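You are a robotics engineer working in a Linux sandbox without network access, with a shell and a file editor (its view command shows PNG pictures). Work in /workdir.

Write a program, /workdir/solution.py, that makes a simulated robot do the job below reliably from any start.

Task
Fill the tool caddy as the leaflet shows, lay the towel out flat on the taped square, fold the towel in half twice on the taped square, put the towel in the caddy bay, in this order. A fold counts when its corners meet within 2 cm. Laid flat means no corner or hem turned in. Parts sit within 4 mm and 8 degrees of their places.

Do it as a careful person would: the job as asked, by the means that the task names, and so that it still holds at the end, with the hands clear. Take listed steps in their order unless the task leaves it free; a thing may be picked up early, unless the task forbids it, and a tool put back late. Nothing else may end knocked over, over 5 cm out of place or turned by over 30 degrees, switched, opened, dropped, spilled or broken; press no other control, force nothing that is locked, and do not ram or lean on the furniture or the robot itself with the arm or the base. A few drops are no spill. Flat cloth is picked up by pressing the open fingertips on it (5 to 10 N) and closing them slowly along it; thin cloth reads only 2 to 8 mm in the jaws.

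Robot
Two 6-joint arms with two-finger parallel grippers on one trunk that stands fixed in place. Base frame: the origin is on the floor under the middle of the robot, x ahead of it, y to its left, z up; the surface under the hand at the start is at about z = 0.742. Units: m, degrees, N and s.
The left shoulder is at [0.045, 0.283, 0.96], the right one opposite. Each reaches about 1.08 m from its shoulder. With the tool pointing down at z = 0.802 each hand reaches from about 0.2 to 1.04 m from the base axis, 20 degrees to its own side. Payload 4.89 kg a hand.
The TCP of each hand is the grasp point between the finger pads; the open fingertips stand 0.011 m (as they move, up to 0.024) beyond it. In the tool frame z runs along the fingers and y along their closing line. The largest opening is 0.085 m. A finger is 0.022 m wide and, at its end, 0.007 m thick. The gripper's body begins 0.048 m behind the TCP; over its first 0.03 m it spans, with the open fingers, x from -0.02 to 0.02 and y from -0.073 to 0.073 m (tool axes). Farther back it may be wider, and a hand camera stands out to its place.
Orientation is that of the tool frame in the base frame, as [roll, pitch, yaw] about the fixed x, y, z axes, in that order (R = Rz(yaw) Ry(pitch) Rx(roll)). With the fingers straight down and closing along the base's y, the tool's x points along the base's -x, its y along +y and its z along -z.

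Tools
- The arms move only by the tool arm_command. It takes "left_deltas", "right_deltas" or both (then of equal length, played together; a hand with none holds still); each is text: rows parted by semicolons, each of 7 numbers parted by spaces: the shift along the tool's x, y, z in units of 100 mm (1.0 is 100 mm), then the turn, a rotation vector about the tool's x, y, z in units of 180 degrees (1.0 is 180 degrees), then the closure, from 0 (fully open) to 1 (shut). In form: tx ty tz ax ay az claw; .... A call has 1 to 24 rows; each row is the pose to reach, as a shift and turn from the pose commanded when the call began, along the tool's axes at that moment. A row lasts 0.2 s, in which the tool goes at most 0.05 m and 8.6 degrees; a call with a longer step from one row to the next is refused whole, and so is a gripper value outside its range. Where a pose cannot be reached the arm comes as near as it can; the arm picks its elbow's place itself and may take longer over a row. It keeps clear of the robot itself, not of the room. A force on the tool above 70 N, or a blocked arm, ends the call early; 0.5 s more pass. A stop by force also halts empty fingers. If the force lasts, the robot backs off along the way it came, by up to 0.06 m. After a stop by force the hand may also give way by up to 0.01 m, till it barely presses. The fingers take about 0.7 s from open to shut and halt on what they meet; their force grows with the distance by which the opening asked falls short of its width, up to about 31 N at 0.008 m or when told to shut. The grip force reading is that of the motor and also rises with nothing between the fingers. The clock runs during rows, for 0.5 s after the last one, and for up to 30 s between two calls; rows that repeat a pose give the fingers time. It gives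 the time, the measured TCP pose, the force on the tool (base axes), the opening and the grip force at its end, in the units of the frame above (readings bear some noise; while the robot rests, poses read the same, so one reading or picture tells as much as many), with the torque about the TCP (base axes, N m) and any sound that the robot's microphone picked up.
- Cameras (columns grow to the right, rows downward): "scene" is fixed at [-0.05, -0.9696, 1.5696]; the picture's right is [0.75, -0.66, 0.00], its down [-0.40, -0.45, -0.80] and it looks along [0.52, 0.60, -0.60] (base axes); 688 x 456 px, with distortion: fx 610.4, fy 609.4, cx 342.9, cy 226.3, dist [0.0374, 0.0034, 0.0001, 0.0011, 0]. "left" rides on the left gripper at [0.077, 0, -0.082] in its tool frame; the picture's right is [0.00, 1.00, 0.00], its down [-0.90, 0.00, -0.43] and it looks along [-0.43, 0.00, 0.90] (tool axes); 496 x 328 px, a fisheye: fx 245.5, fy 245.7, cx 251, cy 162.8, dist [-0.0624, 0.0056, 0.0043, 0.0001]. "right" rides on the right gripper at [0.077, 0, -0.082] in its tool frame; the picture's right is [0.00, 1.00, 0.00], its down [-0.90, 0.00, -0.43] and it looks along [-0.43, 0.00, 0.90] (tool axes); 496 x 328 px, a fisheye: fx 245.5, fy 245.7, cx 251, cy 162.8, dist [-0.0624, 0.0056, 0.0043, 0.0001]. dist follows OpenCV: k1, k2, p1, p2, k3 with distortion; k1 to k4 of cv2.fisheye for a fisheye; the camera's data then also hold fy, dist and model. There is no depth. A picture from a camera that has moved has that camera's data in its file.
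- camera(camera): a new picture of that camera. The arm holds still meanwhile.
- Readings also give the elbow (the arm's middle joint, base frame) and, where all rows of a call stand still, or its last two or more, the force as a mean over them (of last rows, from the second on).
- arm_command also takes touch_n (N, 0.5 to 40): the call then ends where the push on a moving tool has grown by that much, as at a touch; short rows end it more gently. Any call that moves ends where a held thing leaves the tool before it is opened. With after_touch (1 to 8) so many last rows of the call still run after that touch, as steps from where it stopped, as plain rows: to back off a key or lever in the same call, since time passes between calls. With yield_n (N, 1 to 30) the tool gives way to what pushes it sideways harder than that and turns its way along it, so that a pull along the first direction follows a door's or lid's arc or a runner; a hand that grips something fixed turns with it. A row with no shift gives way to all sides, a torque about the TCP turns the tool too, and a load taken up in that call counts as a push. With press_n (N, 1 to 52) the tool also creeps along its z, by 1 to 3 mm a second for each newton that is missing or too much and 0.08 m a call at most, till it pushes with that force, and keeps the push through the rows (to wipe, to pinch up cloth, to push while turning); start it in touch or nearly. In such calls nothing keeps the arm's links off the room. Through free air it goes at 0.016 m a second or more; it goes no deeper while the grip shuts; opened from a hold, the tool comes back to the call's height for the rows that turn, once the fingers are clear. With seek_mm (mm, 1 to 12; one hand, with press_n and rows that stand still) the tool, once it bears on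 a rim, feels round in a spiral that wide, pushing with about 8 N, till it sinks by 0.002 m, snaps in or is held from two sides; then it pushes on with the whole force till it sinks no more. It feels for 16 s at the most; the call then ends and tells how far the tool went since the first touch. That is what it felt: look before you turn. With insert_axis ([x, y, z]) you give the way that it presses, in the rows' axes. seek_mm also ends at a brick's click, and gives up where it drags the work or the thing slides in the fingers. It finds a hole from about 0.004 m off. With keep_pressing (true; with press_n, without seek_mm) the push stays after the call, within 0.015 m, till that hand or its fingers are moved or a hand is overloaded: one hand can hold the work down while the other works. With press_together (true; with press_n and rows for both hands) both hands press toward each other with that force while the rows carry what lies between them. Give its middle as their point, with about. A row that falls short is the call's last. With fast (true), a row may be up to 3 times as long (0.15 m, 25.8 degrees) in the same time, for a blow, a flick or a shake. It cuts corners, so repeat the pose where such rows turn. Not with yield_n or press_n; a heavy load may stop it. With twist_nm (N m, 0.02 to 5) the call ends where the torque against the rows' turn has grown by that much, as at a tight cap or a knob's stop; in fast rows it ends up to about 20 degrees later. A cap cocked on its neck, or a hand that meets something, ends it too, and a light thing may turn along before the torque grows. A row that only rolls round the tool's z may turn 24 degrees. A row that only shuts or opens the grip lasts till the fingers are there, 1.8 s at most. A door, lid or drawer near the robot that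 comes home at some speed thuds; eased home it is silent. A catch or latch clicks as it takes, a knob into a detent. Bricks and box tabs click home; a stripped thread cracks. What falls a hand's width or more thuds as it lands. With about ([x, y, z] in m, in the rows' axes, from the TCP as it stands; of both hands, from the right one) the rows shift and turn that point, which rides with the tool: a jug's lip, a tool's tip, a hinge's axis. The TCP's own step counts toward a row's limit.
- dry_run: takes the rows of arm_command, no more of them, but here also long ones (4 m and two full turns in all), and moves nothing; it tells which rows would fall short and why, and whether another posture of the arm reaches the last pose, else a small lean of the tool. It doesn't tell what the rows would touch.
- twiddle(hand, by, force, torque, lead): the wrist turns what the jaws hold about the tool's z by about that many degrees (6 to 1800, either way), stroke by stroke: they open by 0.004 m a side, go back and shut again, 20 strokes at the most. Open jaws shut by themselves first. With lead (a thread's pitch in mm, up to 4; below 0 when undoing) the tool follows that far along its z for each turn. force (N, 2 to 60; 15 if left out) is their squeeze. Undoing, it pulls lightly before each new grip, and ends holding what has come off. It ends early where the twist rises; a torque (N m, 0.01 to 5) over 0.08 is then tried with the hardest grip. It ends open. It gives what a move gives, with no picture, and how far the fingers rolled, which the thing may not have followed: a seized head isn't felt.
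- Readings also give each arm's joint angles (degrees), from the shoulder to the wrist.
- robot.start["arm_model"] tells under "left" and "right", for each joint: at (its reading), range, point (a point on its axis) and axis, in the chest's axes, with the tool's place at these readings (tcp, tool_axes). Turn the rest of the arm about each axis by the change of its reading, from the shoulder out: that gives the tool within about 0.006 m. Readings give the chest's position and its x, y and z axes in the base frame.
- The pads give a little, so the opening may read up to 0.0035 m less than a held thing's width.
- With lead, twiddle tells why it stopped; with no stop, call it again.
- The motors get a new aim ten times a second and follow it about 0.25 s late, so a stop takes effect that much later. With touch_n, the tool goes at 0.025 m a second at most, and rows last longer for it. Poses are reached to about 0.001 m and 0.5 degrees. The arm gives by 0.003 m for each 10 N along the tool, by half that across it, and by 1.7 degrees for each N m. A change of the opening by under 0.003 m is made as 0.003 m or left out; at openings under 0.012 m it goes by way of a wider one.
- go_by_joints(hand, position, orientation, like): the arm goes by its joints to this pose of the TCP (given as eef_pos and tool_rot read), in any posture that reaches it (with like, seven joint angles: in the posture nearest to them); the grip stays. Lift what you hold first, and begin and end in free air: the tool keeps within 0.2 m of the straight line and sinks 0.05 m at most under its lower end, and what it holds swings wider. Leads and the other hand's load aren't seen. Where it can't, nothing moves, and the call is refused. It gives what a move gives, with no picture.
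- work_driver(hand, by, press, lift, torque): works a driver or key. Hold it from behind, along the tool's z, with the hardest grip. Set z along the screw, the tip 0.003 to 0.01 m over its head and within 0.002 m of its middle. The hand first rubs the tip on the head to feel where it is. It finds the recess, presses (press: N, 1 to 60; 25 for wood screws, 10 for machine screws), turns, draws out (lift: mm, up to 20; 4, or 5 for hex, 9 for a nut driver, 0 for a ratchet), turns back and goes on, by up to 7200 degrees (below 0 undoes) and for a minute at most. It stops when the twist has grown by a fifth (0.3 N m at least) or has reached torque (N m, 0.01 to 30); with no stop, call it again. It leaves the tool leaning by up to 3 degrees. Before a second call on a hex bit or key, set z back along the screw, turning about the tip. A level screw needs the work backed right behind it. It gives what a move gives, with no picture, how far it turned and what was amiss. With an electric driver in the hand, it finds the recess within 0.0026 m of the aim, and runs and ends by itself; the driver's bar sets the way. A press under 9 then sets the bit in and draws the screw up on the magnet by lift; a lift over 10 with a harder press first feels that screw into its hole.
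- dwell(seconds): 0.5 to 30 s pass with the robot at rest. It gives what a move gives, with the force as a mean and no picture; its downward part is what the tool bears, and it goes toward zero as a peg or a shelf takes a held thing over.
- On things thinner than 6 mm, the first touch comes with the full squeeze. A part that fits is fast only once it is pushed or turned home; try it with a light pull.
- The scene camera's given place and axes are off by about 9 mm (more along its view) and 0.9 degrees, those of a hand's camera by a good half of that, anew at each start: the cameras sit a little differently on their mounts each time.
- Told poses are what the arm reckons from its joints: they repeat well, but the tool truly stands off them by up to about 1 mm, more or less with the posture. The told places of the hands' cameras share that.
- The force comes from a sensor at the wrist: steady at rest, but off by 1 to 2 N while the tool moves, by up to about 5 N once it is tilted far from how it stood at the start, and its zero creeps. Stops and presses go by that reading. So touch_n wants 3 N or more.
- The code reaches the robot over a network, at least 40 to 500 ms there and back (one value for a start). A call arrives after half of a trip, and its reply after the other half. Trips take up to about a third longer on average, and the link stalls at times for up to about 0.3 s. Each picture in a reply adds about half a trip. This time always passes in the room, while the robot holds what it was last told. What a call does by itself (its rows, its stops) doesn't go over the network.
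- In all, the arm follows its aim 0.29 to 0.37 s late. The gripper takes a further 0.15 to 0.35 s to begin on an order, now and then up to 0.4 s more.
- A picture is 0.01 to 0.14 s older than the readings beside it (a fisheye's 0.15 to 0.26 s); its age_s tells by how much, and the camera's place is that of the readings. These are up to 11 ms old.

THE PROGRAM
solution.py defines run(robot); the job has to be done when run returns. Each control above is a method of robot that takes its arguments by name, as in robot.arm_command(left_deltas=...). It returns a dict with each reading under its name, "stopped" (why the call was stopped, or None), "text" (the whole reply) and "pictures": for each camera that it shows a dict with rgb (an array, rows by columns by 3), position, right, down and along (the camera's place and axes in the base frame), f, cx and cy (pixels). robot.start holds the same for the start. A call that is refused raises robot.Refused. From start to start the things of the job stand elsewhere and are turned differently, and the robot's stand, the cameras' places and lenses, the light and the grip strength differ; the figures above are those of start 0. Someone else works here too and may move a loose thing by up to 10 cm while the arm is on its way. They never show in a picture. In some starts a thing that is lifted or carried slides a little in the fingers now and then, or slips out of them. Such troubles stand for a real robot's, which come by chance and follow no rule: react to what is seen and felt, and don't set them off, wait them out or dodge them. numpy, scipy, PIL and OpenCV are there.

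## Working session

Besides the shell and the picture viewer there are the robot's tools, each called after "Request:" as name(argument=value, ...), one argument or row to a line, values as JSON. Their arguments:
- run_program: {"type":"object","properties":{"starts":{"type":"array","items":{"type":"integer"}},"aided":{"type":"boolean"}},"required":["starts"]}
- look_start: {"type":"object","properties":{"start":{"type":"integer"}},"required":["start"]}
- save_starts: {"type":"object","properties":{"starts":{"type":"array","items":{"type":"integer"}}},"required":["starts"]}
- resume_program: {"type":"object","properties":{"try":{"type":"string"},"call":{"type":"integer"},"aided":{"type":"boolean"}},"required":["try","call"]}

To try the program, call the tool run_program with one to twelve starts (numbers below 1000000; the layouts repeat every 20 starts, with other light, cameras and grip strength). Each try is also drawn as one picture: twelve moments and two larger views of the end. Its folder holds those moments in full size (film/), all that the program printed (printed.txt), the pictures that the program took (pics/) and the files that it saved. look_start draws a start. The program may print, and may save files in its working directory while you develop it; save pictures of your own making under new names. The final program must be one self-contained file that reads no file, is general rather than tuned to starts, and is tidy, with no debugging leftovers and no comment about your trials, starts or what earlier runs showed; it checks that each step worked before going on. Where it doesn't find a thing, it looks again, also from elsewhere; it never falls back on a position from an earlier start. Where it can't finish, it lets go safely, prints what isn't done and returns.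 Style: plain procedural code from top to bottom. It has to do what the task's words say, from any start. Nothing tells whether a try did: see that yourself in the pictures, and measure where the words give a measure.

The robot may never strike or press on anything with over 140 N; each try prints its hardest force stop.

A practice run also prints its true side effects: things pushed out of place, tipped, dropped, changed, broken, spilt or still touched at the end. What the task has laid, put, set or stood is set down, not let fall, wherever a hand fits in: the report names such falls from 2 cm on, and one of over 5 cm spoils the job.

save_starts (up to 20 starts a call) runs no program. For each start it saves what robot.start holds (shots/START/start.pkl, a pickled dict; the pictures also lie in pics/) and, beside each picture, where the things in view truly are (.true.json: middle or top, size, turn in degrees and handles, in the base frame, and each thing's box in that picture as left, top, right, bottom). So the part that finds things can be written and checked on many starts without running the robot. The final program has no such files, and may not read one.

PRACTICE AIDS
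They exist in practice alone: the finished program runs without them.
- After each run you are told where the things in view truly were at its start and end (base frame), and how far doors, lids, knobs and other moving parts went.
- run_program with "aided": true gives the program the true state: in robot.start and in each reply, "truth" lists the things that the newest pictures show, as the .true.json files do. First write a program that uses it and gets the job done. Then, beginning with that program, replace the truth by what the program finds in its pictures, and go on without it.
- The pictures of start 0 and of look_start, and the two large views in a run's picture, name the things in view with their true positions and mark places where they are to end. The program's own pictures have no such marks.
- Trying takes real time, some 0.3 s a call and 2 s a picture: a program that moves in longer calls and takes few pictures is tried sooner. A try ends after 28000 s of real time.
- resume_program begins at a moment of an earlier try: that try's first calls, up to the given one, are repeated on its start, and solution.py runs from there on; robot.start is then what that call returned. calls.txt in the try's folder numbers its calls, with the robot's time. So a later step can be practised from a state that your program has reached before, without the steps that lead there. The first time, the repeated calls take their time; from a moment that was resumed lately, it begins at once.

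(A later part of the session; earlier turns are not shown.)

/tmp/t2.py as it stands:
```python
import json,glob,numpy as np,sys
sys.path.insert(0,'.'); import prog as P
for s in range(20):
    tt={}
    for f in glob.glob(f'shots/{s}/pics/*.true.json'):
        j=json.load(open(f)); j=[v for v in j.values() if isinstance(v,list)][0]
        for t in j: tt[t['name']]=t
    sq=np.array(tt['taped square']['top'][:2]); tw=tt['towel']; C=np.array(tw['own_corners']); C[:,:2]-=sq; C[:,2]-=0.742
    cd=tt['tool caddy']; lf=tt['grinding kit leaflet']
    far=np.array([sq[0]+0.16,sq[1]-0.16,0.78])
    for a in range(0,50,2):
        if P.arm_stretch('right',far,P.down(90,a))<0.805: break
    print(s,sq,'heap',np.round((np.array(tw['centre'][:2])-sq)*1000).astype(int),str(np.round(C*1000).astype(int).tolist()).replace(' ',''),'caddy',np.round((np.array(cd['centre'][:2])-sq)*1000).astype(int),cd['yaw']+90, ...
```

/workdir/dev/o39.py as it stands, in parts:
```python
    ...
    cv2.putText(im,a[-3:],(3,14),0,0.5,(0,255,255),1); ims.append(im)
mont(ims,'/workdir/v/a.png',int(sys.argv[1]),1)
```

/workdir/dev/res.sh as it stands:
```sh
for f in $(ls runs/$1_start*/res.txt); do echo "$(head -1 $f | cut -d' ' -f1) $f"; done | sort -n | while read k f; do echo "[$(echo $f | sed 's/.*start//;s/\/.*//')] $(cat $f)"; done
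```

Request:
run_program(
  starts=[612,613,614,615,616,617,618,619,622,623,625,626],
)

```text
start 612: the program ran to its end; ended at 613 s after 328 calls; force stops 0; side effects: none; picture: runs/080_start612/film.png
truly, at the start (base frame, m): tool caddy middle [0.461, -0.128, 0.756], turned -94.0 degrees; agate mortar middle [0.338, -0.327, 0.761], turned -89.0 degrees; brass sieve middle [0.411, -0.326, 0.76], turned -89.0 degrees; agate pestle middle [0.469, -0.325, 0.783], turned -89.0 degrees; powder brush middle [0.52, -0.324, 0.797], turned -89.0 degrees; micro spatula middle [0.571, -0.323, 0.802], turned -89.0 degrees; towel middle [0.404, 0.161, 0.759], its own corners [[0.346, 0.117, 0.743], [0.35, 0.208, 0.75], [0.454, 0.306, 0.744], [0.504, 0.074, 0.743]], 33% lying open; taped square top [0.5, 0.26, 0.742], turned -90.0 degrees; caddy bay top [0.424, -0.126, 0.746], turned -94.0 degrees; grinding kit leaflet middle [0.765, -0.224, 0.875], turned -93.0 degrees; white drying tray middle [0.451, -0.325, 0.754], turned -89.0 degrees
truly, at the end (base frame, m): tool caddy middle [0.461, -0.128, 0.756], turned -94.0 degrees; agate mortar middle [0.582, -0.047, 0.775], turned -4.0 degrees; brass sieve middle [0.577, -0.114, 0.776], turned -4.0 degrees; agate pestle middle [0.574, -0.165, 0.785], turned -4.0 degrees; powder brush middle [0.57, -0.205, 0.799], turned -4.0 degrees; micro spatula middle [0.568, -0.241, 0.804], turned -94.0 degrees; towel middle [0.41, -0.123, 0.753], its own corners [[0.478, -0.209, 0.75], [0.447, -0.188, 0.747], [0.46, -0.214, 0.747], [0.484, -0.208, 0.747]], 25% lying open; taped square top [0.5, 0.26, 0.742], turned -90.0 degrees; caddy bay top [0.424, -0.126, 0.746], turned -94.0 degrees; white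 drying tray middle [0.451, -0.325, 0.754], turned -89.0 degrees; grinding kit leaflet middle [0.765, -0.224, 0.875], turned -93.0 degrees
Looking at the towel again: the fingers closed without the towel.
Looking at the towel again: the fingers closed without the towel.
The caddy is filled, and the towel lies in its bay, folded twice.

start 613: the program ran to its end; ended at 409 s after 232 calls; force stops 0; side effects: none; picture: runs/080_start613/film.png
truly, at the start (base frame, m): tool caddy middle [0.474, -0.273, 0.756], turned -83.0 degrees; agate mortar middle [0.377, -0.475, 0.761], turned -90.0 degrees; brass sieve middle [0.45, -0.475, 0.76], turned -90.0 degrees; agate pestle middle [0.508, -0.475, 0.783], turned -90.0 degrees; powder brush middle [0.559, -0.475, 0.797], turned -90.0 degrees; micro spatula middle [0.61, -0.475, 0.802], turned -90.0 degrees; towel middle [0.453, 0.022, 0.758], its own corners [[0.393, -0.031, 0.743], [0.412, 0.093, 0.767], [0.476, 0.177, 0.743], [0.557, -0.067, 0.743]], 34% lying open; taped square top [0.55, 0.11, 0.742], turned -90.0 degrees; caddy bay top [0.437, -0.277, 0.746], turned -83.0 degrees; grinding kit leaflet middle [0.802, -0.349, 0.875], turned -94.0 degrees; white drying tray middle [0.49, -0.475, 0.754], turned -90.0 degrees
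truly, at the end (base frame, m): tool caddy middle [0.474, -0.273, 0.756], turned -83.0 degrees; agate mortar middle [0.577, -0.169, 0.775], turned 6.0 degrees; brass sieve middle [0.585, -0.238, 0.776], turned 6.0 degrees; agate pestle middle [0.592, -0.289, 0.785], turned 7.0 degrees; powder brush middle [0.596, -0.327, 0.799], turned 7.0 degrees; micro spatula middle [0.601, -0.364, 0.804], turned -84.0 degrees; towel middle [0.429, -0.278, 0.755], its own corners [[0.514, -0.337, 0.752], [0.492, -0.354, 0.747], [0.51, -0.344, 0.747], [0.514, -0.338, 0.748]], 25% lying open; taped square top [0.55, 0.11, 0.742], turned -90.0 degrees; caddy bay top [0.438, -0.277, 0.746], turned -83.0 degrees; white drying tray middle [0.49, -0.475, 0.754], turned -90.0 degrees; grinding kit leaflet middle [0.802, -0.349, 0.875], turned -94.0 degrees
The caddy is filled, and the towel lies in its bay, folded twice.

start 614: the program ran to its end; ended at 392 s after 232 calls; force stops 0; side effects: none; picture: runs/080_start614/film.png
truly, at the start (base frame, m): tool caddy middle [0.587, -0.17, 0.756], turned -87.0 degrees; agate mortar middle [0.475, -0.381, 0.761], turned -86.0 degrees; brass sieve middle [0.548, -0.375, 0.76], turned -86.0 degrees; agate pestle middle [0.606, -0.371, 0.783], turned -86.0 degrees; powder brush middle [0.657, -0.367, 0.797], turned -86.0 degrees; micro spatula middle [0.707, -0.363, 0.802], turned -86.0 degrees; towel middle [0.594, 0.152, 0.758], its own corners [[0.543, 0.095, 0.743], [0.514, 0.178, 0.744], [0.6, 0.307, 0.743], [0.693, 0.071, 0.743]], 32% lying open; taped square top [0.65, 0.21, 0.742], turned -90.0 degrees; caddy bay top [0.55, -0.172, 0.746], turned -87.0 degrees; grinding kit leaflet middle [0.915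, -0.261, 0.875], turned -79.0 degrees; white drying tray middle [0.588, -0.372, 0.754], turned -86.0 degrees
truly, at the end (base frame, m): tool caddy middle [0.586, -0.169, 0.756], turned -87.0 degrees; agate mortar middle [0.697, -0.073, 0.775], turned 3.0 degrees; brass sieve middle [0.701, -0.142, 0.776], turned 3.0 degrees; agate pestle middle [0.704, -0.193, 0.785], turned 3.0 degrees; powder brush middle [0.705, -0.231, 0.799], turned 3.0 degrees; micro spatula middle [0.707, -0.268, 0.804], turned -87.0 degrees; towel middle [0.538, -0.172, 0.753], its own corners [[0.613, -0.246, 0.754], [0.598, -0.252, 0.747], [0.607, -0.253, 0.748], [0.615, -0.247, 0.752]], 25% lying open; taped square top [0.65, 0.21, 0.742], turned -90.0 degrees; caddy bay top [0.55, -0.171, 0.746], turned -87.0 degrees; white drying tray middle [0.588, -0.372, 0.754], turned -86.0 degrees; grinding kit leaflet middle [0.915, -0.261, 0.875], turned -79.0 degrees
The caddy is filled, and the towel lies in its bay, folded twice.

start 615: the program ran to its end; ended at 436 s after 231 calls; force stops 0; side effects: none; picture: runs/080_start615/film.png
truly, at the start (base frame, m): tool caddy middle [0.485, -0.072, 0.756], turned -90.0 degrees; agate mortar middle [0.38, -0.279, 0.761], turned -85.0 degrees; brass sieve middle [0.453, -0.273, 0.76], turned -85.0 degrees; agate pestle middle [0.51, -0.268, 0.783], turned -85.0 degrees; powder brush middle [0.561, -0.263, 0.797], turned -85.0 degrees; micro spatula middle [0.612, -0.258, 0.802], turned -85.0 degrees; towel middle [0.524, 0.289, 0.759], its own corners [[0.472, 0.219, 0.743], [0.514, 0.358, 0.744], [0.54, 0.443, 0.743], [0.606, 0.214, 0.743]], 30% lying open; taped square top [0.55, 0.31, 0.742], turned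 -90.0 degrees; caddy bay top [0.448, -0.072, 0.746], turned -90.0 degrees; grinding kit leaflet middle [0.797, -0.072, 0.875], turned -83.0 degrees; white drying tray middle [0.492, -0.269, 0.754], turned -85.0 degrees
truly, at the end (base frame, m): tool caddy middle [0.484, -0.07, 0.756], turned -90.0 degrees; agate mortar middle [0.598, 0.02, 0.775], turned 0.0 degrees; brass sieve middle [0.598, -0.049, 0.776], turned 0.0 degrees; agate pestle middle [0.598, -0.099, 0.785], turned 0.0 degrees; powder brush middle [0.599, -0.139, 0.799], turned 1.0 degrees; micro spatula middle [0.599, -0.175, 0.804], turned -90.0 degrees; towel middle [0.447, -0.071, 0.752], its own corners [[0.52, -0.146, 0.753], [0.525, -0.145, 0.747], [0.527, -0.142, 0.748], [0.521, -0.141, 0.75]], 25% lying open; taped square top [0.55, 0.31, 0.742], turned -90.0 degrees; caddy bay top [0.447, -0.07, 0.746], turned -90.0 degrees; white drying tray middle [0.492, -0.269, 0.754], turned -85.0 degrees; grinding kit leaflet middle [0.805, -0.071, 0.875], turned -86.0 degrees
The caddy is filled, and the towel lies in its bay, folded twice.

start 616: the program ran to its end; ended at 395 s after 229 calls; force stops 0; side effects: none; picture: runs/080_start616/film.png
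truly, at the start (base frame, m): tool caddy middle [0.556, -0.236, 0.756], turned -92.0 degrees; agate mortar middle [0.427, -0.425, 0.761], turned -90.0 degrees; brass sieve middle [0.5, -0.425, 0.76], turned -90.0 degrees; agate pestle middle [0.558, -0.425, 0.783], turned -90.0 degrees; powder brush middle [0.609, -0.425, 0.797], turned -90.0 degrees; micro spatula middle [0.66, -0.425, 0.802], turned -90.0 degrees; towel middle [0.538, 0.105, 0.761], its own corners [[0.503, 0.056, 0.743], [0.475, 0.144, 0.763], [0.528, 0.254, 0.743], [0.649, 0.052, 0.743]], 31% lying open; taped square top [0.6, 0.16, 0.742], turned -90.0 degrees; caddy bay top [0.52, -0.235, 0.746], turned -92.0 degrees; white drying tray middle [0.54, -0.425, 0.754], turned -90.0 degrees; grinding kit leaflet middle [0.88, -0.246, 0.875], turned -75.0 degrees
truly, at the end (base frame, m): tool caddy middle [0.557, -0.236, 0.756], turned -92.0 degrees; agate mortar middle [0.675, -0.15, 0.775], turned -1.0 degrees; brass sieve middle [0.673, -0.218, 0.776], turned -2.0 degrees; agate pestle middle [0.671, -0.27, 0.785], turned -2.0 degrees; powder brush middle [0.669, -0.309, 0.799], turned -3.0 degrees; micro spatula middle [0.668, -0.345, 0.804], turned -92.0 degrees; towel middle [0.515, -0.232, 0.754], its own corners [[0.583, -0.315, 0.75], [0.566, -0.317, 0.747], [0.579, -0.32, 0.748], [0.586, -0.313, 0.748]], 25% lying open; taped square top [0.6, 0.16, 0.742], turned -90.0 degrees; caddy bay top [0.52, -0.235, 0.746], turned -92.0 degrees; white drying tray middle [0.54, -0.425, 0.754], turned -90.0 degrees; grinding kit leaflet middle [0.88, -0.246, 0.875], turned -75.0 degrees
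The caddy is filled, and the towel lies in its bay, folded twice.

start 617: the program ran to its end; ended at 410 s after 229 calls; force stops 0; side effects: none; picture: runs/080_start617/film.png
truly, at the start (base frame, m): tool caddy middle [0.656, -0.13, 0.756], turned -86.0 degrees; agate mortar middle [0.527, -0.325, 0.761], turned -90.0 degrees; brass sieve middle [0.6, -0.325, 0.76], turned -90.0 degrees; agate pestle middle [0.658, -0.325, 0.783], turned -90.0 degrees; powder brush middle [0.709, -0.325, 0.797], turned -90.0 degrees; micro spatula middle [0.76, -0.325, 0.802], turned -90.0 degrees; towel middle [0.584, 0.196, 0.758], its own corners [[0.53, 0.137, 0.743], [0.538, 0.246, 0.762], [0.601, 0.358, 0.743], [0.66, 0.128, 0.743]], 32% lying open; taped square top [0.7, 0.26, 0.742], turned -90.0 degrees; caddy bay top [0.62, -0.132, 0.746], turned -86.0 degrees; white drying tray middle [0.64, -0.325, 0.754], turned -90.0 degrees; grinding kit leaflet middle [0.998, -0.182, 0.875], turned -104.0 degrees
truly, at the end (base frame, m): tool caddy middle [0.657, -0.13, 0.756], turned -87.0 degrees; agate mortar middle [0.767, -0.033, 0.775], turned 4.0 degrees; brass sieve middle [0.771, -0.102, 0.776], turned 3.0 degrees; agate pestle middle [0.774, -0.153, 0.785], turned 3.0 degrees; powder brush middle [0.776, -0.192, 0.799], turned 2.0 degrees; micro spatula middle [0.778, -0.228, 0.804], turned -87.0 degrees; towel middle [0.614, -0.13, 0.751], its own corners [[0.691, -0.2, 0.752], [0.685, -0.204, 0.747], [0.687, -0.211, 0.748], [0.705, -0.198, 0.75]], 26% lying open; taped square top [0.7, 0.26, 0.742], turned -90.0 degrees; caddy bay top [0.62, -0.132, 0.746], turned -87.0 degrees; white drying tray middle [0.64, -0.325, 0.754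], turned -90.0 degrees; grinding kit leaflet middle [0.998, -0.182, 0.875], turned -104.0 degrees
The caddy is filled, and the towel lies in its bay, folded twice.

start 618: the program ran to its end; ended at 497 s after 275 calls; force stops 0; side effects: none; picture: runs/080_start618/film.png
truly, at the start (base frame, m): tool caddy middle [0.602, -0.076, 0.756], turned -89.0 degrees; agate mortar middle [0.48, -0.279, 0.761], turned -91.0 degrees; brass sieve middle [0.553, -0.28, 0.76], turned -91.0 degrees; agate pestle middle [0.611, -0.281, 0.783], turned -91.0 degrees; powder brush middle [0.662, -0.282, 0.797], turned -91.0 degrees; micro spatula middle [0.713, -0.282, 0.802], turned -91.0 degrees; towel middle [0.532, 0.275, 0.758], its own corners [[0.473, 0.214, 0.743], [0.475, 0.334, 0.756], [0.536, 0.43, 0.743], [0.63, 0.195, 0.743]], 33% lying open; taped square top [0.65, 0.31, 0.742], turned -90.0 degrees; caddy bay top [0.566, -0.077, 0.746], turned -89.0 degrees; white drying tray middle [0.593, -0.281, 0.754], turned -91.0 degrees; grinding kit leaflet middle [0.928, -0.083, 0.875], turned -99.0 degrees
truly, at the end (base frame, m): tool caddy middle [0.601, -0.072, 0.756], turned -90.0 degrees; agate mortar middle [0.716, 0.018, 0.775], turned 4.0 degrees; brass sieve middle [0.716, -0.049, 0.776], turned 1.0 degrees; agate pestle middle [0.716, -0.101, 0.785], turned 2.0 degrees; powder brush middle [0.716, -0.14, 0.799], turned 2.0 degrees; micro spatula middle [0.716, -0.176, 0.804], turned -88.0 degrees; towel middle [0.563, -0.072, 0.754], its own corners [[0.631, -0.158, 0.753], [0.628, -0.146, 0.747], [0.612, -0.147, 0.748], [0.646, -0.155, 0.754]], 25% lying open; taped square top [0.65, 0.31, 0.742], turned -90.0 degrees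; caddy bay top [0.564, -0.073, 0.746], turned -90.0 degrees; white drying tray middle [0.593, -0.281, 0.754], turned -91.0 degrees; grinding kit leaflet middle [0.928, -0.083, 0.875], turned -99.0 degrees
The caddy is filled, and the towel lies in its bay, folded twice.

start 619: the program ran to its end; ended at 423 s after 229 calls; force stops 0; side effects: none; picture: runs/080_start619/film.png
truly, at the start (base frame, m): tool caddy middle [0.563, -0.135, 0.756], turned -90.0 degrees; agate mortar middle [0.477, -0.325, 0.761], turned -90.0 degrees; brass sieve middle [0.55, -0.325, 0.76], turned -90.0 degrees; agate pestle middle [0.608, -0.325, 0.783], turned -90.0 degrees; powder brush middle [0.659, -0.325, 0.797], turned -90.0 degrees; micro spatula middle [0.71, -0.325, 0.802], turned -90.0 degrees; towel middle [0.624, 0.205, 0.759], its own corners [[0.56, 0.149, 0.743], [0.554, 0.249, 0.76], [0.66, 0.366, 0.743], [0.717, 0.119, 0.743]], 35% lying open; taped square top [0.65, 0.26, 0.742], turned -90.0 degrees; caddy bay top [0.527, -0.135, 0.746], turned -90.0 degrees; white drying tray middle [0.59, -0.325, 0.754], turned -90.0 degrees; grinding kit leaflet middle [0.923, -0.193, 0.875], turned -70.0 degrees
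truly, at the end (base frame, m): tool caddy middle [0.562, -0.135, 0.756], turned -90.0 degrees; agate mortar middle [0.677, -0.044, 0.775], turned 0.0 degrees; brass sieve middle [0.677, -0.113, 0.776], turned 0.0 degrees; agate pestle middle [0.678, -0.164, 0.785], turned 0.0 degrees; powder brush middle [0.678, -0.203, 0.799], turned 0.0 degrees; micro spatula middle [0.678, -0.239, 0.804], turned -90.0 degrees; towel middle [0.53, -0.135, 0.752], its own corners [[0.591, -0.226, 0.755], [0.586, -0.219, 0.747], [0.599, -0.219, 0.747], [0.601, -0.221, 0.752]], 25% lying open; taped square top [0.65, 0.26, 0.742], turned -90.0 degrees; caddy bay top [0.526, -0.135, 0.746], turned -90.0 degrees; white drying tray middle [0.591, -0.325, 0.754], turned -90.0 degrees; grinding kit leaflet middle [0.923, -0.193, 0.875], turned -70.0 degrees
The caddy is filled, and the towel lies in its bay, folded twice.

start 622: the program ran to its end; ended at 461 s after 254 calls; force stops 0; side effects: none; picture: runs/080_start622/film.png
truly, at the start (base frame, m): tool caddy middle [0.447, -0.068, 0.756], turned -161.0 degrees; agate mortar middle [0.327, -0.325, 0.761], turned -90.0 degrees; brass sieve middle [0.4, -0.325, 0.76], turned -90.0 degrees; agate pestle middle [0.458, -0.325, 0.783], turned -90.0 degrees; powder brush middle [0.509, -0.325, 0.797], turned -90.0 degrees; micro spatula middle [0.56, -0.325, 0.802], turned -90.0 degrees; towel middle [0.4, 0.183, 0.759], its own corners [[0.331, 0.112, 0.743], [0.33, 0.197, 0.762], [0.423, 0.341, 0.743], [0.489, 0.111, 0.764]], 33% lying open; taped square top [0.5, 0.26, 0.742], turned -90.0 degrees; caddy bay top [0.435, -0.034, 0.746], turned -161.0 degrees; grinding kit leaflet middle [0.755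, -0.2, 0.875], turned -98.0 degrees; white drying tray middle [0.44, -0.325, 0.754], turned -90.0 degrees
truly, at the end (base frame, m): tool caddy middle [0.447, -0.068, 0.756], turned -161.0 degrees; agate mortar middle [0.57, -0.148, 0.775], turned -71.0 degrees; brass sieve middle [0.505, -0.169, 0.776], turned -71.0 degrees; agate pestle middle [0.457, -0.187, 0.785], turned -71.0 degrees; powder brush middle [0.419, -0.199, 0.799], turned -71.0 degrees; micro spatula middle [0.385, -0.211, 0.804], turned -162.0 degrees; towel middle [0.43, -0.039, 0.753], its own corners [[0.528, -0.076, 0.749], [0.528, -0.085, 0.747], [0.53, -0.083, 0.748], [0.531, -0.063, 0.755]], 26% lying open; taped square top [0.5, 0.26, 0.742], turned -90.0 degrees; caddy bay top [0.435, -0.034, 0.746], turned -161.0 degrees; white drying tray middle [0.44, -0.325, 0.754], turned -90.0 degrees; grinding kit leaflet middle [0.755, -0.2, 0.875], turned -98.0 degrees
The caddy is filled, and the towel lies in its bay, folded twice.

start 623: the program ran to its end; ended at 503 s after 250 calls; force stops 0; side effects: none; picture: runs/080_start623/film.png
truly, at the start (base frame, m): tool caddy middle [0.522, -0.098, 0.756], turned 178.0 degrees; agate mortar middle [0.377, -0.325, 0.761], turned -90.0 degrees; brass sieve middle [0.45, -0.325, 0.76], turned -90.0 degrees; agate pestle middle [0.508, -0.325, 0.783], turned -90.0 degrees; powder brush middle [0.559, -0.325, 0.797], turned -90.0 degrees; micro spatula middle [0.61, -0.325, 0.802], turned -90.0 degrees; towel middle [0.438, 0.155, 0.758], its own corners [[0.396, 0.101, 0.743], [0.373, 0.196, 0.757], [0.438, 0.306, 0.743], [0.537, 0.076, 0.743]], 32% lying open; taped square top [0.55, 0.26, 0.742], turned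 -90.0 degrees; caddy bay top [0.524, -0.062, 0.746], turned 178.0 degrees; grinding kit leaflet middle [0.825, -0.132, 0.875], turned -96.0 degrees; white drying tray middle [0.49, -0.325, 0.754], turned -90.0 degrees
truly, at the end (base frame, m): tool caddy middle [0.522, -0.098, 0.756], turned 178.0 degrees; agate mortar middle [0.608, -0.217, 0.775], turned -92.0 degrees; brass sieve middle [0.54, -0.213, 0.776], turned -93.0 degrees; agate pestle middle [0.488, -0.212, 0.785], turned -92.0 degrees; powder brush middle [0.449, -0.211, 0.799], turned -92.0 degrees; micro spatula middle [0.413, -0.209, 0.804], turned 178.0 degrees; towel middle [0.532, -0.063, 0.753], its own corners [[0.607, -0.142, 0.754], [0.592, -0.149, 0.747], [0.608, -0.141, 0.747], [0.608, -0.145, 0.751]], 25% lying open; taped square top [0.55, 0.26, 0.742], turned -90.0 degrees; caddy bay top [0.524, -0.062, 0.746], turned 178.0 degrees; grinding kit leaflet middle [0.825, -0.132, 0.875], turned -96.0 degrees; white drying tray middle [0.49, -0.326, 0.754], turned -90.0 degrees
The caddy is filled, and the towel lies in its bay, folded twice.

start 625: the program ran to its end; ended at 471 s after 225 calls; force stops 0; side effects: none; picture: runs/080_start625/film.png
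truly, at the start (base frame, m): tool caddy middle [0.594, -0.176, 0.756], turned -94.0 degrees; agate mortar middle [0.485, -0.382, 0.761], turned -92.0 degrees; brass sieve middle [0.558, -0.384, 0.76], turned -92.0 degrees; agate pestle middle [0.616, -0.386, 0.783], turned -92.0 degrees; powder brush middle [0.667, -0.387, 0.797], turned -92.0 degrees; micro spatula middle [0.718, -0.389, 0.802], turned -92.0 degrees; towel middle [0.582, 0.112, 0.759], its own corners [[0.569, 0.025, 0.743], [0.506, 0.139, 0.769], [0.523, 0.265, 0.743], [0.676, 0.093, 0.743]], 33% lying open; taped square top [0.65, 0.21, 0.742], turned -90.0 degrees; caddy bay top [0.557, -0.173, 0.746], turned -94.0 degrees; white drying tray middle [0.598, -0.385, 0.754], turned -92.0 degrees; grinding kit leaflet middle [0.917, -0.289, 0.875], turned -76.0 degrees
truly, at the end (base frame, m): tool caddy middle [0.596, -0.177, 0.756], turned -95.0 degrees; agate mortar middle [0.718, -0.097, 0.775], turned -5.0 degrees; brass sieve middle [0.713, -0.165, 0.776], turned -3.0 degrees; agate pestle middle [0.707, -0.216, 0.785], turned -4.0 degrees; powder brush middle [0.704, -0.255, 0.799], turned -5.0 degrees; micro spatula middle [0.7, -0.292, 0.804], turned -95.0 degrees; towel middle [0.55, -0.175, 0.754], its own corners [[0.617, -0.256, 0.75], [0.594, -0.263, 0.747], [0.614, -0.262, 0.747], [0.617, -0.256, 0.748]], 24% lying open; taped square top [0.65, 0.21, 0.742], turned -90.0 degrees; caddy bay top [0.559, -0.173, 0.746], turned -95.0 degrees; white drying tray middle [0.598, -0.385, 0.754], turned -92.0 degrees; grinding kit leaflet middle [0.917, -0.289, 0.875], turned -76.0 degrees
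The caddy is filled, and the towel lies in its bay, folded twice.

start 626: the program ran to its end; ended at 560 s after 277 calls; force stops 0; side effects: none; picture: runs/080_start626/film.png
truly, at the start (base frame, m): tool caddy middle [0.627, -0.119, 0.756], turned -92.0 degrees; agate mortar middle [0.485, -0.328, 0.761], turned -91.0 degrees; brass sieve middle [0.558, -0.329, 0.76], turned -91.0 degrees; agate pestle middle [0.616, -0.329, 0.783], turned -91.0 degrees; powder brush middle [0.667, -0.33, 0.797], turned -91.0 degrees; micro spatula middle [0.718, -0.33, 0.802], turned -91.0 degrees; towel middle [0.572, 0.261, 0.759], its own corners [[0.525, 0.195, 0.743], [0.511, 0.3, 0.743], [0.59, 0.402, 0.743], [0.658, 0.211, 0.743]], 32% lying open; taped square top [0.65, 0.26, 0.742], turned -90.0 degrees; caddy bay top [0.591, -0.117, 0.746], turned -92.0 degrees; white drying tray middle [0.598, -0.329, 0.754], turned -91.0 degrees; grinding kit leaflet middle [0.914, -0.254, 0.875], turned -93.0 degrees
truly, at the end (base frame, m): tool caddy middle [0.627, -0.119, 0.756], turned -92.0 degrees; agate mortar middle [0.745, -0.032, 0.775], turned -2.0 degrees; brass sieve middle [0.743, -0.1, 0.776], turned -1.0 degrees; agate pestle middle [0.742, -0.152, 0.785], turned -2.0 degrees; powder brush middle [0.741, -0.191, 0.799], turned 23.0 degrees; micro spatula middle [0.739, -0.227, 0.804], turned -92.0 degrees; towel middle [0.585, -0.117, 0.753], its own corners [[0.648, -0.204, 0.757], [0.652, -0.199, 0.747], [0.654, -0.202, 0.749], [0.653, -0.203, 0.752]], 25% lying open; taped square top [0.65, 0.26, 0.742], turned -90.0 degrees; caddy bay top [0.591, -0.117, 0.746], turned -92.0 degrees; white drying tray middle [0.598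, -0.329, 0.754], turned -91.0 degrees; grinding kit leaflet middle [0.914, -0.254, 0.875], turned -93.0 degrees
The caddy is filled, and the towel lies in its bay, folded twice.
```

```bash
cd /workdir; cat runs/080*/printed.txt | sort | uniq -c; ls runs/080_start612; grep -c . runs/080*/calls.txt | head -2
```

```text
      2 Looking at the towel again: the fingers closed without the towel.
     12 The caddy is filled, and the towel lies in its bay, folded twice.
calls.txt
film
film.png
pics
printed.txt
solution.py
runs/080_start612/calls.txt:328
runs/080_start613/calls.txt:232
```

```bash
cd /workdir; cp prog.py dev/prog_080.py; tail -22 runs/080_start613/calls.txt | cut -c1-170; ls runs/080_start613/pics | tail -8; ls runs/080_start612/pics | tail -50 | grep png | tr '\n' ' '
```

```text
211 367.4 s arm_command
212 369.2 s arm_command
213 374.5 s arm_command
214 376.1 s dwell
215 378.4 s arm_command
216 378.5 s camera
217 384.1 s arm_command
218 385.2 s arm_command
219 387.7 s arm_command
220 389.6 s arm_command
221 391.1 s arm_command
222 392.2 s arm_command
223 394.2 s arm_command
224 396.1 s arm_command
225 398.0 s arm_command
226 399.1 s arm_command
227 400.6 s arm_command
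228 402.7 s arm_command
229 404.7 s arm_command
230 405.8 s arm_command
231 409.1 s arm_command
232 409.2 s camera
244_left.json
244_left.png
247_left.json
247_left.png
254_left.json
254_left.png
271_left.json
271_left.png
233_right.png 246_left.png 249_left.png 257_left.png 259_left.png 261_left.png 264_left.png 265_right.png 274_left.png 275_right.png 277_left.png 278_right.png 293_left.png 296_left.png 297_right.png 304_right.png 319_left.png 322_left.png 323_right.png 330_right.png 347_left.png 349_left.png 352_left.png 358_left.png 374_left.png 
```

```bash
cd /workdir/dev; cat ../runs/080_start613/pics/254_left.json | head -c 600; echo; cat > o40.py <<'EOF'
import sys,glob,json,cv2,numpy as np
# o40.py cols scale run:index[,index]  (raw left pictures of unaided runs; negative index from the end)
cols=int(sys.argv[1]); sc=float(sys.argv[2]); ims=[]
for a in sys.argv[3:]:
    run,idx=a.split(':'); cam='left'
    fs=sorted(glob.glob('/workdir/runs/%s/pics/*.png'%run))
    for i in idx.split(','):
        f=[f for f in fs if f.split('/')[-1].startswith(i+'_')][0] if int(i)>0 else fs[int(i)]
        im=cv2.imread(f)[20:300,100:400]; im=cv2.resize(im,None,fx=sc,fy=sc,interpolation=cv2.INTER_CUBIC if sc>1 else cv2.INTER_AREA)
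        cv2.putText(im,run[-3:]+' '+f.split('/')[-1][:-4],(3,14),0,0.45,(0,255,255),1); ims.append(im)
while len(ims)%cols: ims.append(np.zeros_like(ims[0]))
cv2.imwrite('/workdir/v/a.png',np.vstack([np.hstack(ims[i:i+cols]) for i in range(0,len(ims),cols)]))
EOF
python3 o40.py 5 0.9 080_start612:257,259,261,274,293,319,347,374 080_start613:-5 080_start625:-5 080_start616:-5 080_start618:-5,-1 080_start622:-5 080_start617:-5
```

```text
{"position": [0.5914, 0.1636, 0.9145], "right": [0.809, 0.5879, -0.001], "down": [0.5298, -0.7282, 0.4347], "along": [0.2548, -0.3522, -0.9006], "f": 245.5, "cx": 251.0, "cy": 162.8, "fy": 245.7, "dist": [-0.0624, 0.0056, 0.0043, 0.0001], "model": "fisheye", "age_s": 0.194}
```

View /workdir/v/a.png

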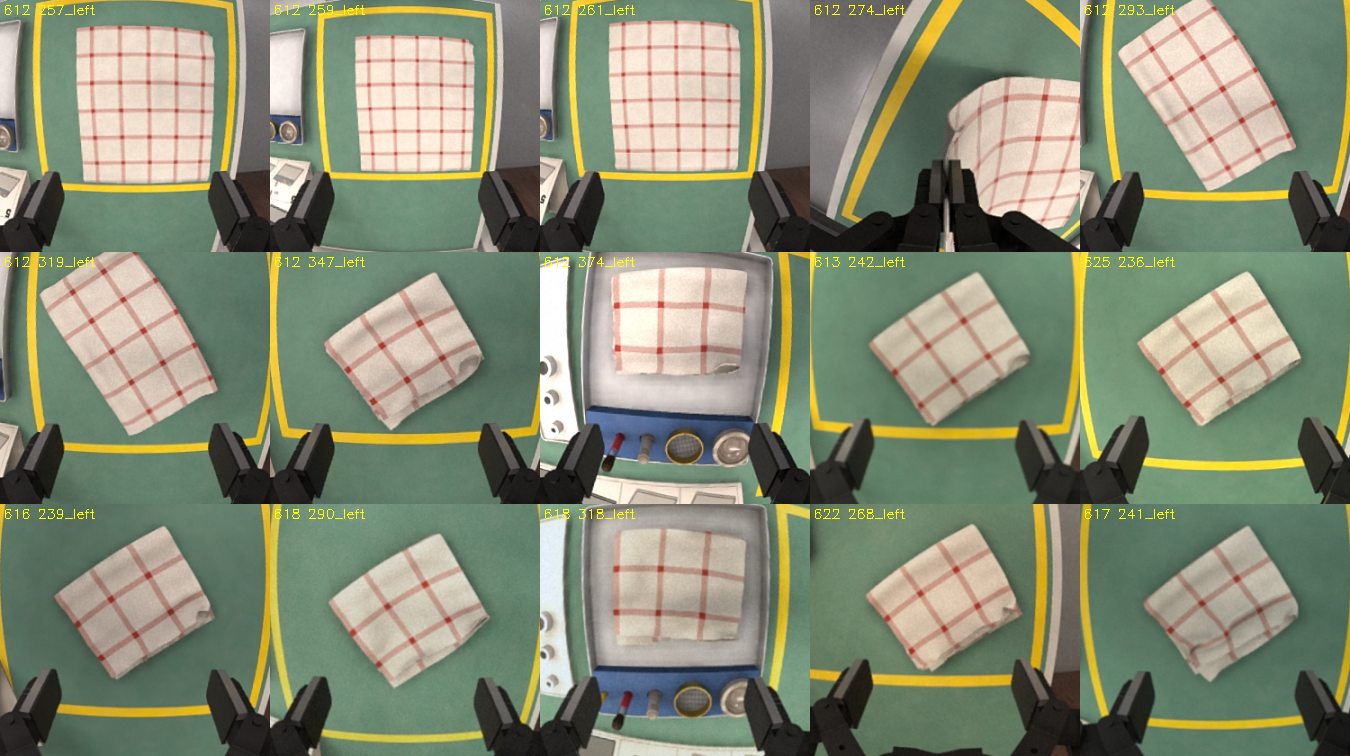

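```bash
cd /workdir; for r in $(seq -w 033 051); do n=$(cat runs/${r}_*/res.txt 2>/dev/null | grep -c BAY); [ "$n" != 0 ] && echo "$r: $n"; done | tr '\n' ' '; grep -n "^def " dev/job2.py dev/job3.py dev/job4.py | cut -c1-110 | tr '\n' ' '
```

```text
041: 4 042: 4 043: 4 044: 4 045: 7 046: 8 047: 10 048: 20 049: 7 dev/job2.py:4:def spies(): dev/job2.py:21:def notes(): v=list(NOTE); NOTE.clear(); return v dev/job2.py:22:def stack(tag,way,*more): dev/job2.py:24:def prepare(bot): dev/job2.py:27:def first(bot,o): dev/job2.py:31:def second(bot,o): dev/job2.py:34:def third(bot,o): dev/job2.py:37:def whole(bot): dev/job3.py:2:def errs(bot,tag): dev/job3.py:5:def pat(bot,spots,u,f=4): dev/job3.py:12:def lander(paths,lat=0.004,pull=0.025,patting=True): dev/job3.py:21:def first(bot,o): dev/job3.py:27:def stack(tag,way,*more): dev/job3.py:30:def second(bot,o): dev/job3.py:34:def third(bot,o): dev/job3.py:37:def whole(bot,*steps): dev/job4.py:4:def notes(): v=list(NOTE); NOTE.clear(); return v dev/job4.py:5:def stack(tag,way,*more): dev/job4.py:8:def once(tag,*more): dev/job4.py:11:def spies(pre=True): dev/job4.py:28:def parts(bot): dev/job4.py:35:def prepare(bot,fill=True): dev/job4.py:40:def first(bot,o): dev/job4.py:44:def second(bot,o): dev/job4.py:47:def third(bot,o): dev/job4.py:50:def whole(bot,*steps,fill=True): dev/job4.py:54:def lay_spies(): dev/job4.py:60:def corners(): return _t2.corners()[D.get('order',[0,1,2,3])] dev/job4.py:61:def flat(bot,fill=False,pre=False): dev/job4.py:66:def more_spies(): dev/job4.py:75:def flat(bot,fill=False,pre=False): 
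```

```bash
cd /workdir; for r in 047 048; do bash dev/res.sh $r | grep -A1 "TWICE" | grep -v "^--" | cut -c1-110 | sed 's/centre.*//' | paste - - | sed 's/  */ /g' | cut -c1-170; echo; done; grep -n "sled" -l dev/*.py runs/047*/solution.py | head -3; f=$(ls runs/047*/prog_used.py | head -1); grep -n "^def stow" -A28 $f | cut -c1-170
```

```text
 TWICE [5,4,1] [15,-9,6] [8,-3,13] S17/17 g[40,76] p[-20,19][-16,3] f[-18,75][-11,58] l[-19,30][-11,16] o[14,	 BAY [-4,2,7] [6,-10,13] [-5,-6,22] S15/18 
 TWICE [2,3,2] [-3,4,18] [-23,4,20] S24/30 g[80,53] p[-8,7][-11,1] f[-9,58][-7,51] l[-8,19][-8,12] o[6,31][2,	 BAY [-4,1,7] [-8,3,21] [-27,3,24] S27/33 
 TWICE [2,0,3] [5,-11,10] [-1,-10,13] S12/15 g[77,68] p[-19,17][-16,3] f[-19,71][-13,57] l[-20,25][-12,13] o[	 BAY [-7,-3,7] [-5,-12,13] [-11,-15,17] S18/22 
 TWICE [6,3,1] [-4,-11,9] [-6,-7,12] S16/18 g[50,36] p[-20,17][-16,1] f[-20,71][-16,55] l[-19,27][-16,16] o[1	 BAY [-1,2,7] [-18,-9,14] [-22,-5,17] S22/25 
 TWICE [7,2,2] [9,0,11] [3,-2,14] S9/13 g[48,63] p[-21,12][-25,4] f[-21,66][-21,58] l[-19,23][-19,15] o[8,37]	 BAY [3,2,6] [4,2,16] [-19,-8,17] S25/27 
 TWICE [4,2,3] [1,-18,10] [-7,-13,12] S20/21 g[39,60] p[-23,14][-20,3] f[-23,63][-18,51] l[-22,21][-15,11] o[	 BAY [4,1,4] [-3,-18,9] [-38,-19,9] S46/46 
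 TWICE [3,3,2] [0,0,10] [-20,-4,9] S24/25 g[40,29] p[-14,13][-22,12] f[-14,74][-21,65] l[-13,36][-7,33] o[23,	 BAY [-11,-4,6] [-17,-3,16] [-33,-5,14] S33/34 
 TWICE [2,-6,2] [-6,-8,10] [-15,-4,13] S16/19 g[49,59] p[-20,18][-15,4] f[-20,72][-13,52] l[-22,27][-11,14] o	 BAY [0,-5,5] [-23,-13,16] [-47,-21,19] S51/53 
 TWICE [3,-3,3] [6,-2,9] [0,-4,12] S6/11 g[48,64] p[-21,10][-22,3] f[-21,65][-21,58] l[-20,23][-19,17] o[45,1	 BAY [0,-3,7] [1,-3,15] [-25,-15,16] S29/31 
 TWICE [6,-2,2] [-3,-4,11] [-10,-4,14] S15/19 g[48,51] p[-24,11][-26,4] f[-26,64][-26,54] l[-24,22][-23,15] o	 BAY [1,-2,6] [-26,-10,16] [-54,-22,17] S58/59 

 TWICE [4,0,2] [5,-3,9] [1,-3,13] S6/12 g[48,65]	 pin [-8,4,18] [-8,2,34] [-7,-16,40] S20/42 c1 [-25,11,1] g[48,48]
 TWICE [7,1,2] [6,3,9] [0,-2,13] S8/13 g[106,63]	 pin [-1,9,4] [9,8,11] [-6,-4,48] S19/47 c1 [-37,3,1] g[112,69]
 TWICE [5,3,2] [5,-5,9] [4,-3,11] S8/11 g[49,32]	 pin [4,0,1] [7,-9,22] [1,-14,34] S13/35 c1 [-14,21,3] g[67]
 TWICE [5,-1,3] [8,-1,9] [2,1,10] S7/11 g[45,59]	 pin [2,0,6] [9,0,16] [1,-4,34] S8/33 c1 [-34,2,1] g[64,53]
 TWICE [6,5,2] [7,-8,10] [2,-8,13] S13/17 g[52,52]	 pin [2,5,3] [-15,-11,4] [-42,-11,17] S46/48 c1 [12,22,1] g[72,36]
 TWICE [3,-4,3] [2,-10,8] [-4,-7,14] S9/15 g[59,67]	 pin [-2,-5,21] [5,-13,23] [-32,-20,47] S38/50 c1 [-20,13,14] g[73]
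 TWICE [5,3,2] [6,0,10] [0,-4,11] S9/12 g[99,64]	 pin [-4,0,2] [0,-1,15] [-14,-8,33] S16/34 c1 [-27,7,2] g[53,117]
 TWICE [4,1,2] [1,-6,10] [-5,-5,13] S11/15 g[51,62]	 pin [0,6,4] [9,1,8] [-12,-2,47] S20/47 c1 [-42,0,1] g[101,59]
 TWICE [5,2,2] [5,2,9] [-1,-1,11] S5/10 g[48,64]	 pin [-1,3,2] [2,2,9] [-35,-19,48] S42/61 c1 [-14,20,1] g[59]
 TWICE [6,0,2] [7,-1,9] [1,-3,13] S6/12 g[77,60]	 pin [1,-3,4] [2,-4,16] [-13,-7,34] S15/36 c1 [-26,6,1] g[88,112]
 TWICE [4,1,2] [7,5,12] [1,9,13] S8/14 g[46,61]	 pin [0,1,10] [6,10,19] [-10,-3,27] S19/26 c1 [-30,10,3] g[65,68]
 TWICE [5,0,2] [9,1,9] [7,6,12] S9/14 g[41,60]	 pin [3,4,1] [0,4,31] [-24,-7,50] S29/56 c1 [-5,16,1] g[48]

1105:def stow(bot, outline):
1106-    """Takes the folded towel by its last fold and draws it over the rim into the bay, so that its corners never hang."""
1107-    corners = fit_sides(outline, SPINE)
1108-    first, out = bearing(corners[0] - corners[3]) - 90, nearest(bot.caddy[2], -90, 90)
1109-    grips = {"left": SimpleNamespace(point=(corners[0] + corners[3]) / 2, out=first, side=0, splay=0, yaw=first + 90)}
1110-    take_edge(bot, outline, grips, STACK_BITE)
1111-    tip, bay, ahead = fingertips(bot, "left"), placed(bot.caddy, [BAY_MIDDLE, 0, BAY_FLOOR]), heading(out)
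1112-    end = bay + (TOWEL[1] / 4 - STACK_BITE + 0.005) * ahead
1113-    carry(bot, hold_poses(grips, [(level(tip + 0.01 * heading(first), TABLE + 0.04), first, 0), (bay - 0.17 * ahead + SLED * Z, out, 0),
1114-                                  (end - 0.03 * ahead + SLED * Z, out, 0), (end + 0.02 * Z, out, 0)]), step=0.015)
1115-    let_go_of_edge(bot, grips, 0.0 * ahead)
1116-
1117-
1118-def start(robot):
1119-    return SimpleNamespace(robot=robot, reading=robot.start, gain={}, opening={hand: OPEN for hand in HANDS},
1120-                           mount={hand: np.zeros(6) for hand in HANDS})
1121-
1122-
1123-def run(robot):
1124-    bot = start(robot)
1125-    hop(bot, "left", np.array([0.45, 0.45, 1.05]), down(0))
1126-    fill_caddy(bot)
```

```bash
cd /workdir; grep -n "twice" runs/071_start430/log.txt | cut -c1-100; cat runs/071_start430/res.txt | cut -c1-120; grep -n "def finger_length" -A4 prog.py; sed -n '/^def leg/,/^def travel/p' prog.py; cat dev/wrap.py | sed -n 1,50p | grep -n "def \|class "
```

```text
115:116   pic 31 left twice
143:## PRINT The caddy is filled, and the towel lies in its bay, folded twice.
lay z[1,4,1,3] open 0.98 top 10 a1.025 hem32 g[24,32] curl0 ->fold_first
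  ONCE  [-3,5,0] [-2,6,1] top 9 len [182,175] at [-26,-38] ->fold_second g[36,27]
  TWICE [6,2,2] [12,3,9] [3,3,14] S12/14 ->stow g[48,68] share0.00 z[53]
  BAY   [17,15,5] [16,14,10] [12,10,12] S22/22 True centre [0,2] t247 g[80] share0.00 z[75]
PRINT The caddy is filled, and the towel lies in its bay, folded twice.
104:def finger_length(gap):
105-    """How far the fingertips stand beyond the TCP."""
106-    return np.interp(gap, [0, 0.02, 0.035, 0.05, 0.06, 0.07, 0.085],
107-                     [0.024, 0.0238, 0.023, 0.0215, 0.0195, 0.017, 0.012])
108-
def leg(hand, start, goal, count):
    """So many even steps from one waypoint to the next, each leaned into the arm's reach."""
    spin, steps = (start[1].inv() * goal[1]).as_rotvec(), []
    for share in np.arange(1, count + 1) / count:
        p = start[0] + share * (goal[0] - start[0])
        turn = leaned(hand, p, start[1] * Rotation.from_rotvec(share * spin), 0.811)
        steps.append((p, turn, start[2] + share * (goal[2] - start[2])))
    return steps


def row_count(path, step):
    """How many rows the longest step of a path needs."""
    return max(max(np.linalg.norm(b[0] - a[0]) / step, np.degrees((a[1].inv() * b[1]).magnitude()) / 8.2)
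               for a, b in zip(path, path[1:]))


def plan_rows(bot, ways, step, rows):
    """Cuts the ways of one or both hands into rows that pass their waypoints at the same moments."""
    paths = {hand: [(*pose(bot, hand), bot.opening[hand])] for hand in ways}
    for k in range(max(map(len, ways.values()))):
        goals, count = {}, rows
        for hand, way in ways.items():
            given = (*way[min(k, len(way) - 1)], None, None, None)
            goals[hand] = [old if new is None else new for old, new in zip(paths[hand][-1], given)]
        for _ in range(5):
            legs = {hand: leg(hand, paths[hand][-1], goals[hand], count) for hand in ways}
            need = max(row_count(paths[hand][-1:] + legs[hand], step) for hand in ways)
            if need < 1.001:
                break
            count = int(np.ceil(count * need))
        paths = {hand: paths[hand] + legs[hand] for hand in ways}
    return paths


def move(bot, ways, step=0.045, rows=1, hold=0, **options):
    """Moves the hands through waypoints (TCP place, orientation, opening; None or left out keeps it).

    Returns False where a touch, a force or the arm's reach cut the move short.
    """
    paths = {hand: path + path[-1:] * hold for hand, path in plan_rows(bot, ways, step, rows).items()}
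    for first in range(0, len(paths[next(iter(ways))]) - 1, 24):
        deltas = {}
        for hand, path in paths.items():
            origin, back = path[first][0], path[first][1].inv()
            lines = []
            for p, turn, opening in path[first + 1:first + 25]:
                row = [*back.apply(p - origin) * 10, *(back * turn).as_rotvec() / np.pi, np.clip(1 - opening / OPEN, 0, 1)]
                lines.append(" ".join("%.5f" % v for v in row))
                bot.opening[hand] = opening
            deltas[hand + "_deltas"] = ";".join(lines)
        bot.reading = bot.robot.arm_command(**deltas, **options)
        short = max(np.linalg.norm(pose(bot, hand)[0] - path[:first + 25][-1][0]) for hand, path in paths.items())
        if bot.reading["stopped"] or "out of reach" in bot.reading["text"] and short > 0.02:
            return False
    return True


def travel(bot, ways, **how):
7:def log(*a):
9:def res(*a):
13:def where():
18:def short(v):
25:class Proxy:
26:    def __init__(s,robot): s.r=robot; s.start=robot.start; s.Refused=robot.Refused; s.note(robot.start)
27:    def note(s,r):
29:    def arm_command(s,**kw):
35:    def dwell(s,**kw): D['calls']+=1; return s.r.dwell(**kw)
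36:    def dry_run(s,**kw): D['calls']+=1; return s.r.dry_run(**kw)
37:    def go_by_joints(s,**kw): D['calls']+=1; return s.r.go_by_joints(**kw)
38:    def camera(s,camera):
45:def watch(*names):
47:        def make(fn,name):
48:            def wrapped(*a,**k):
```

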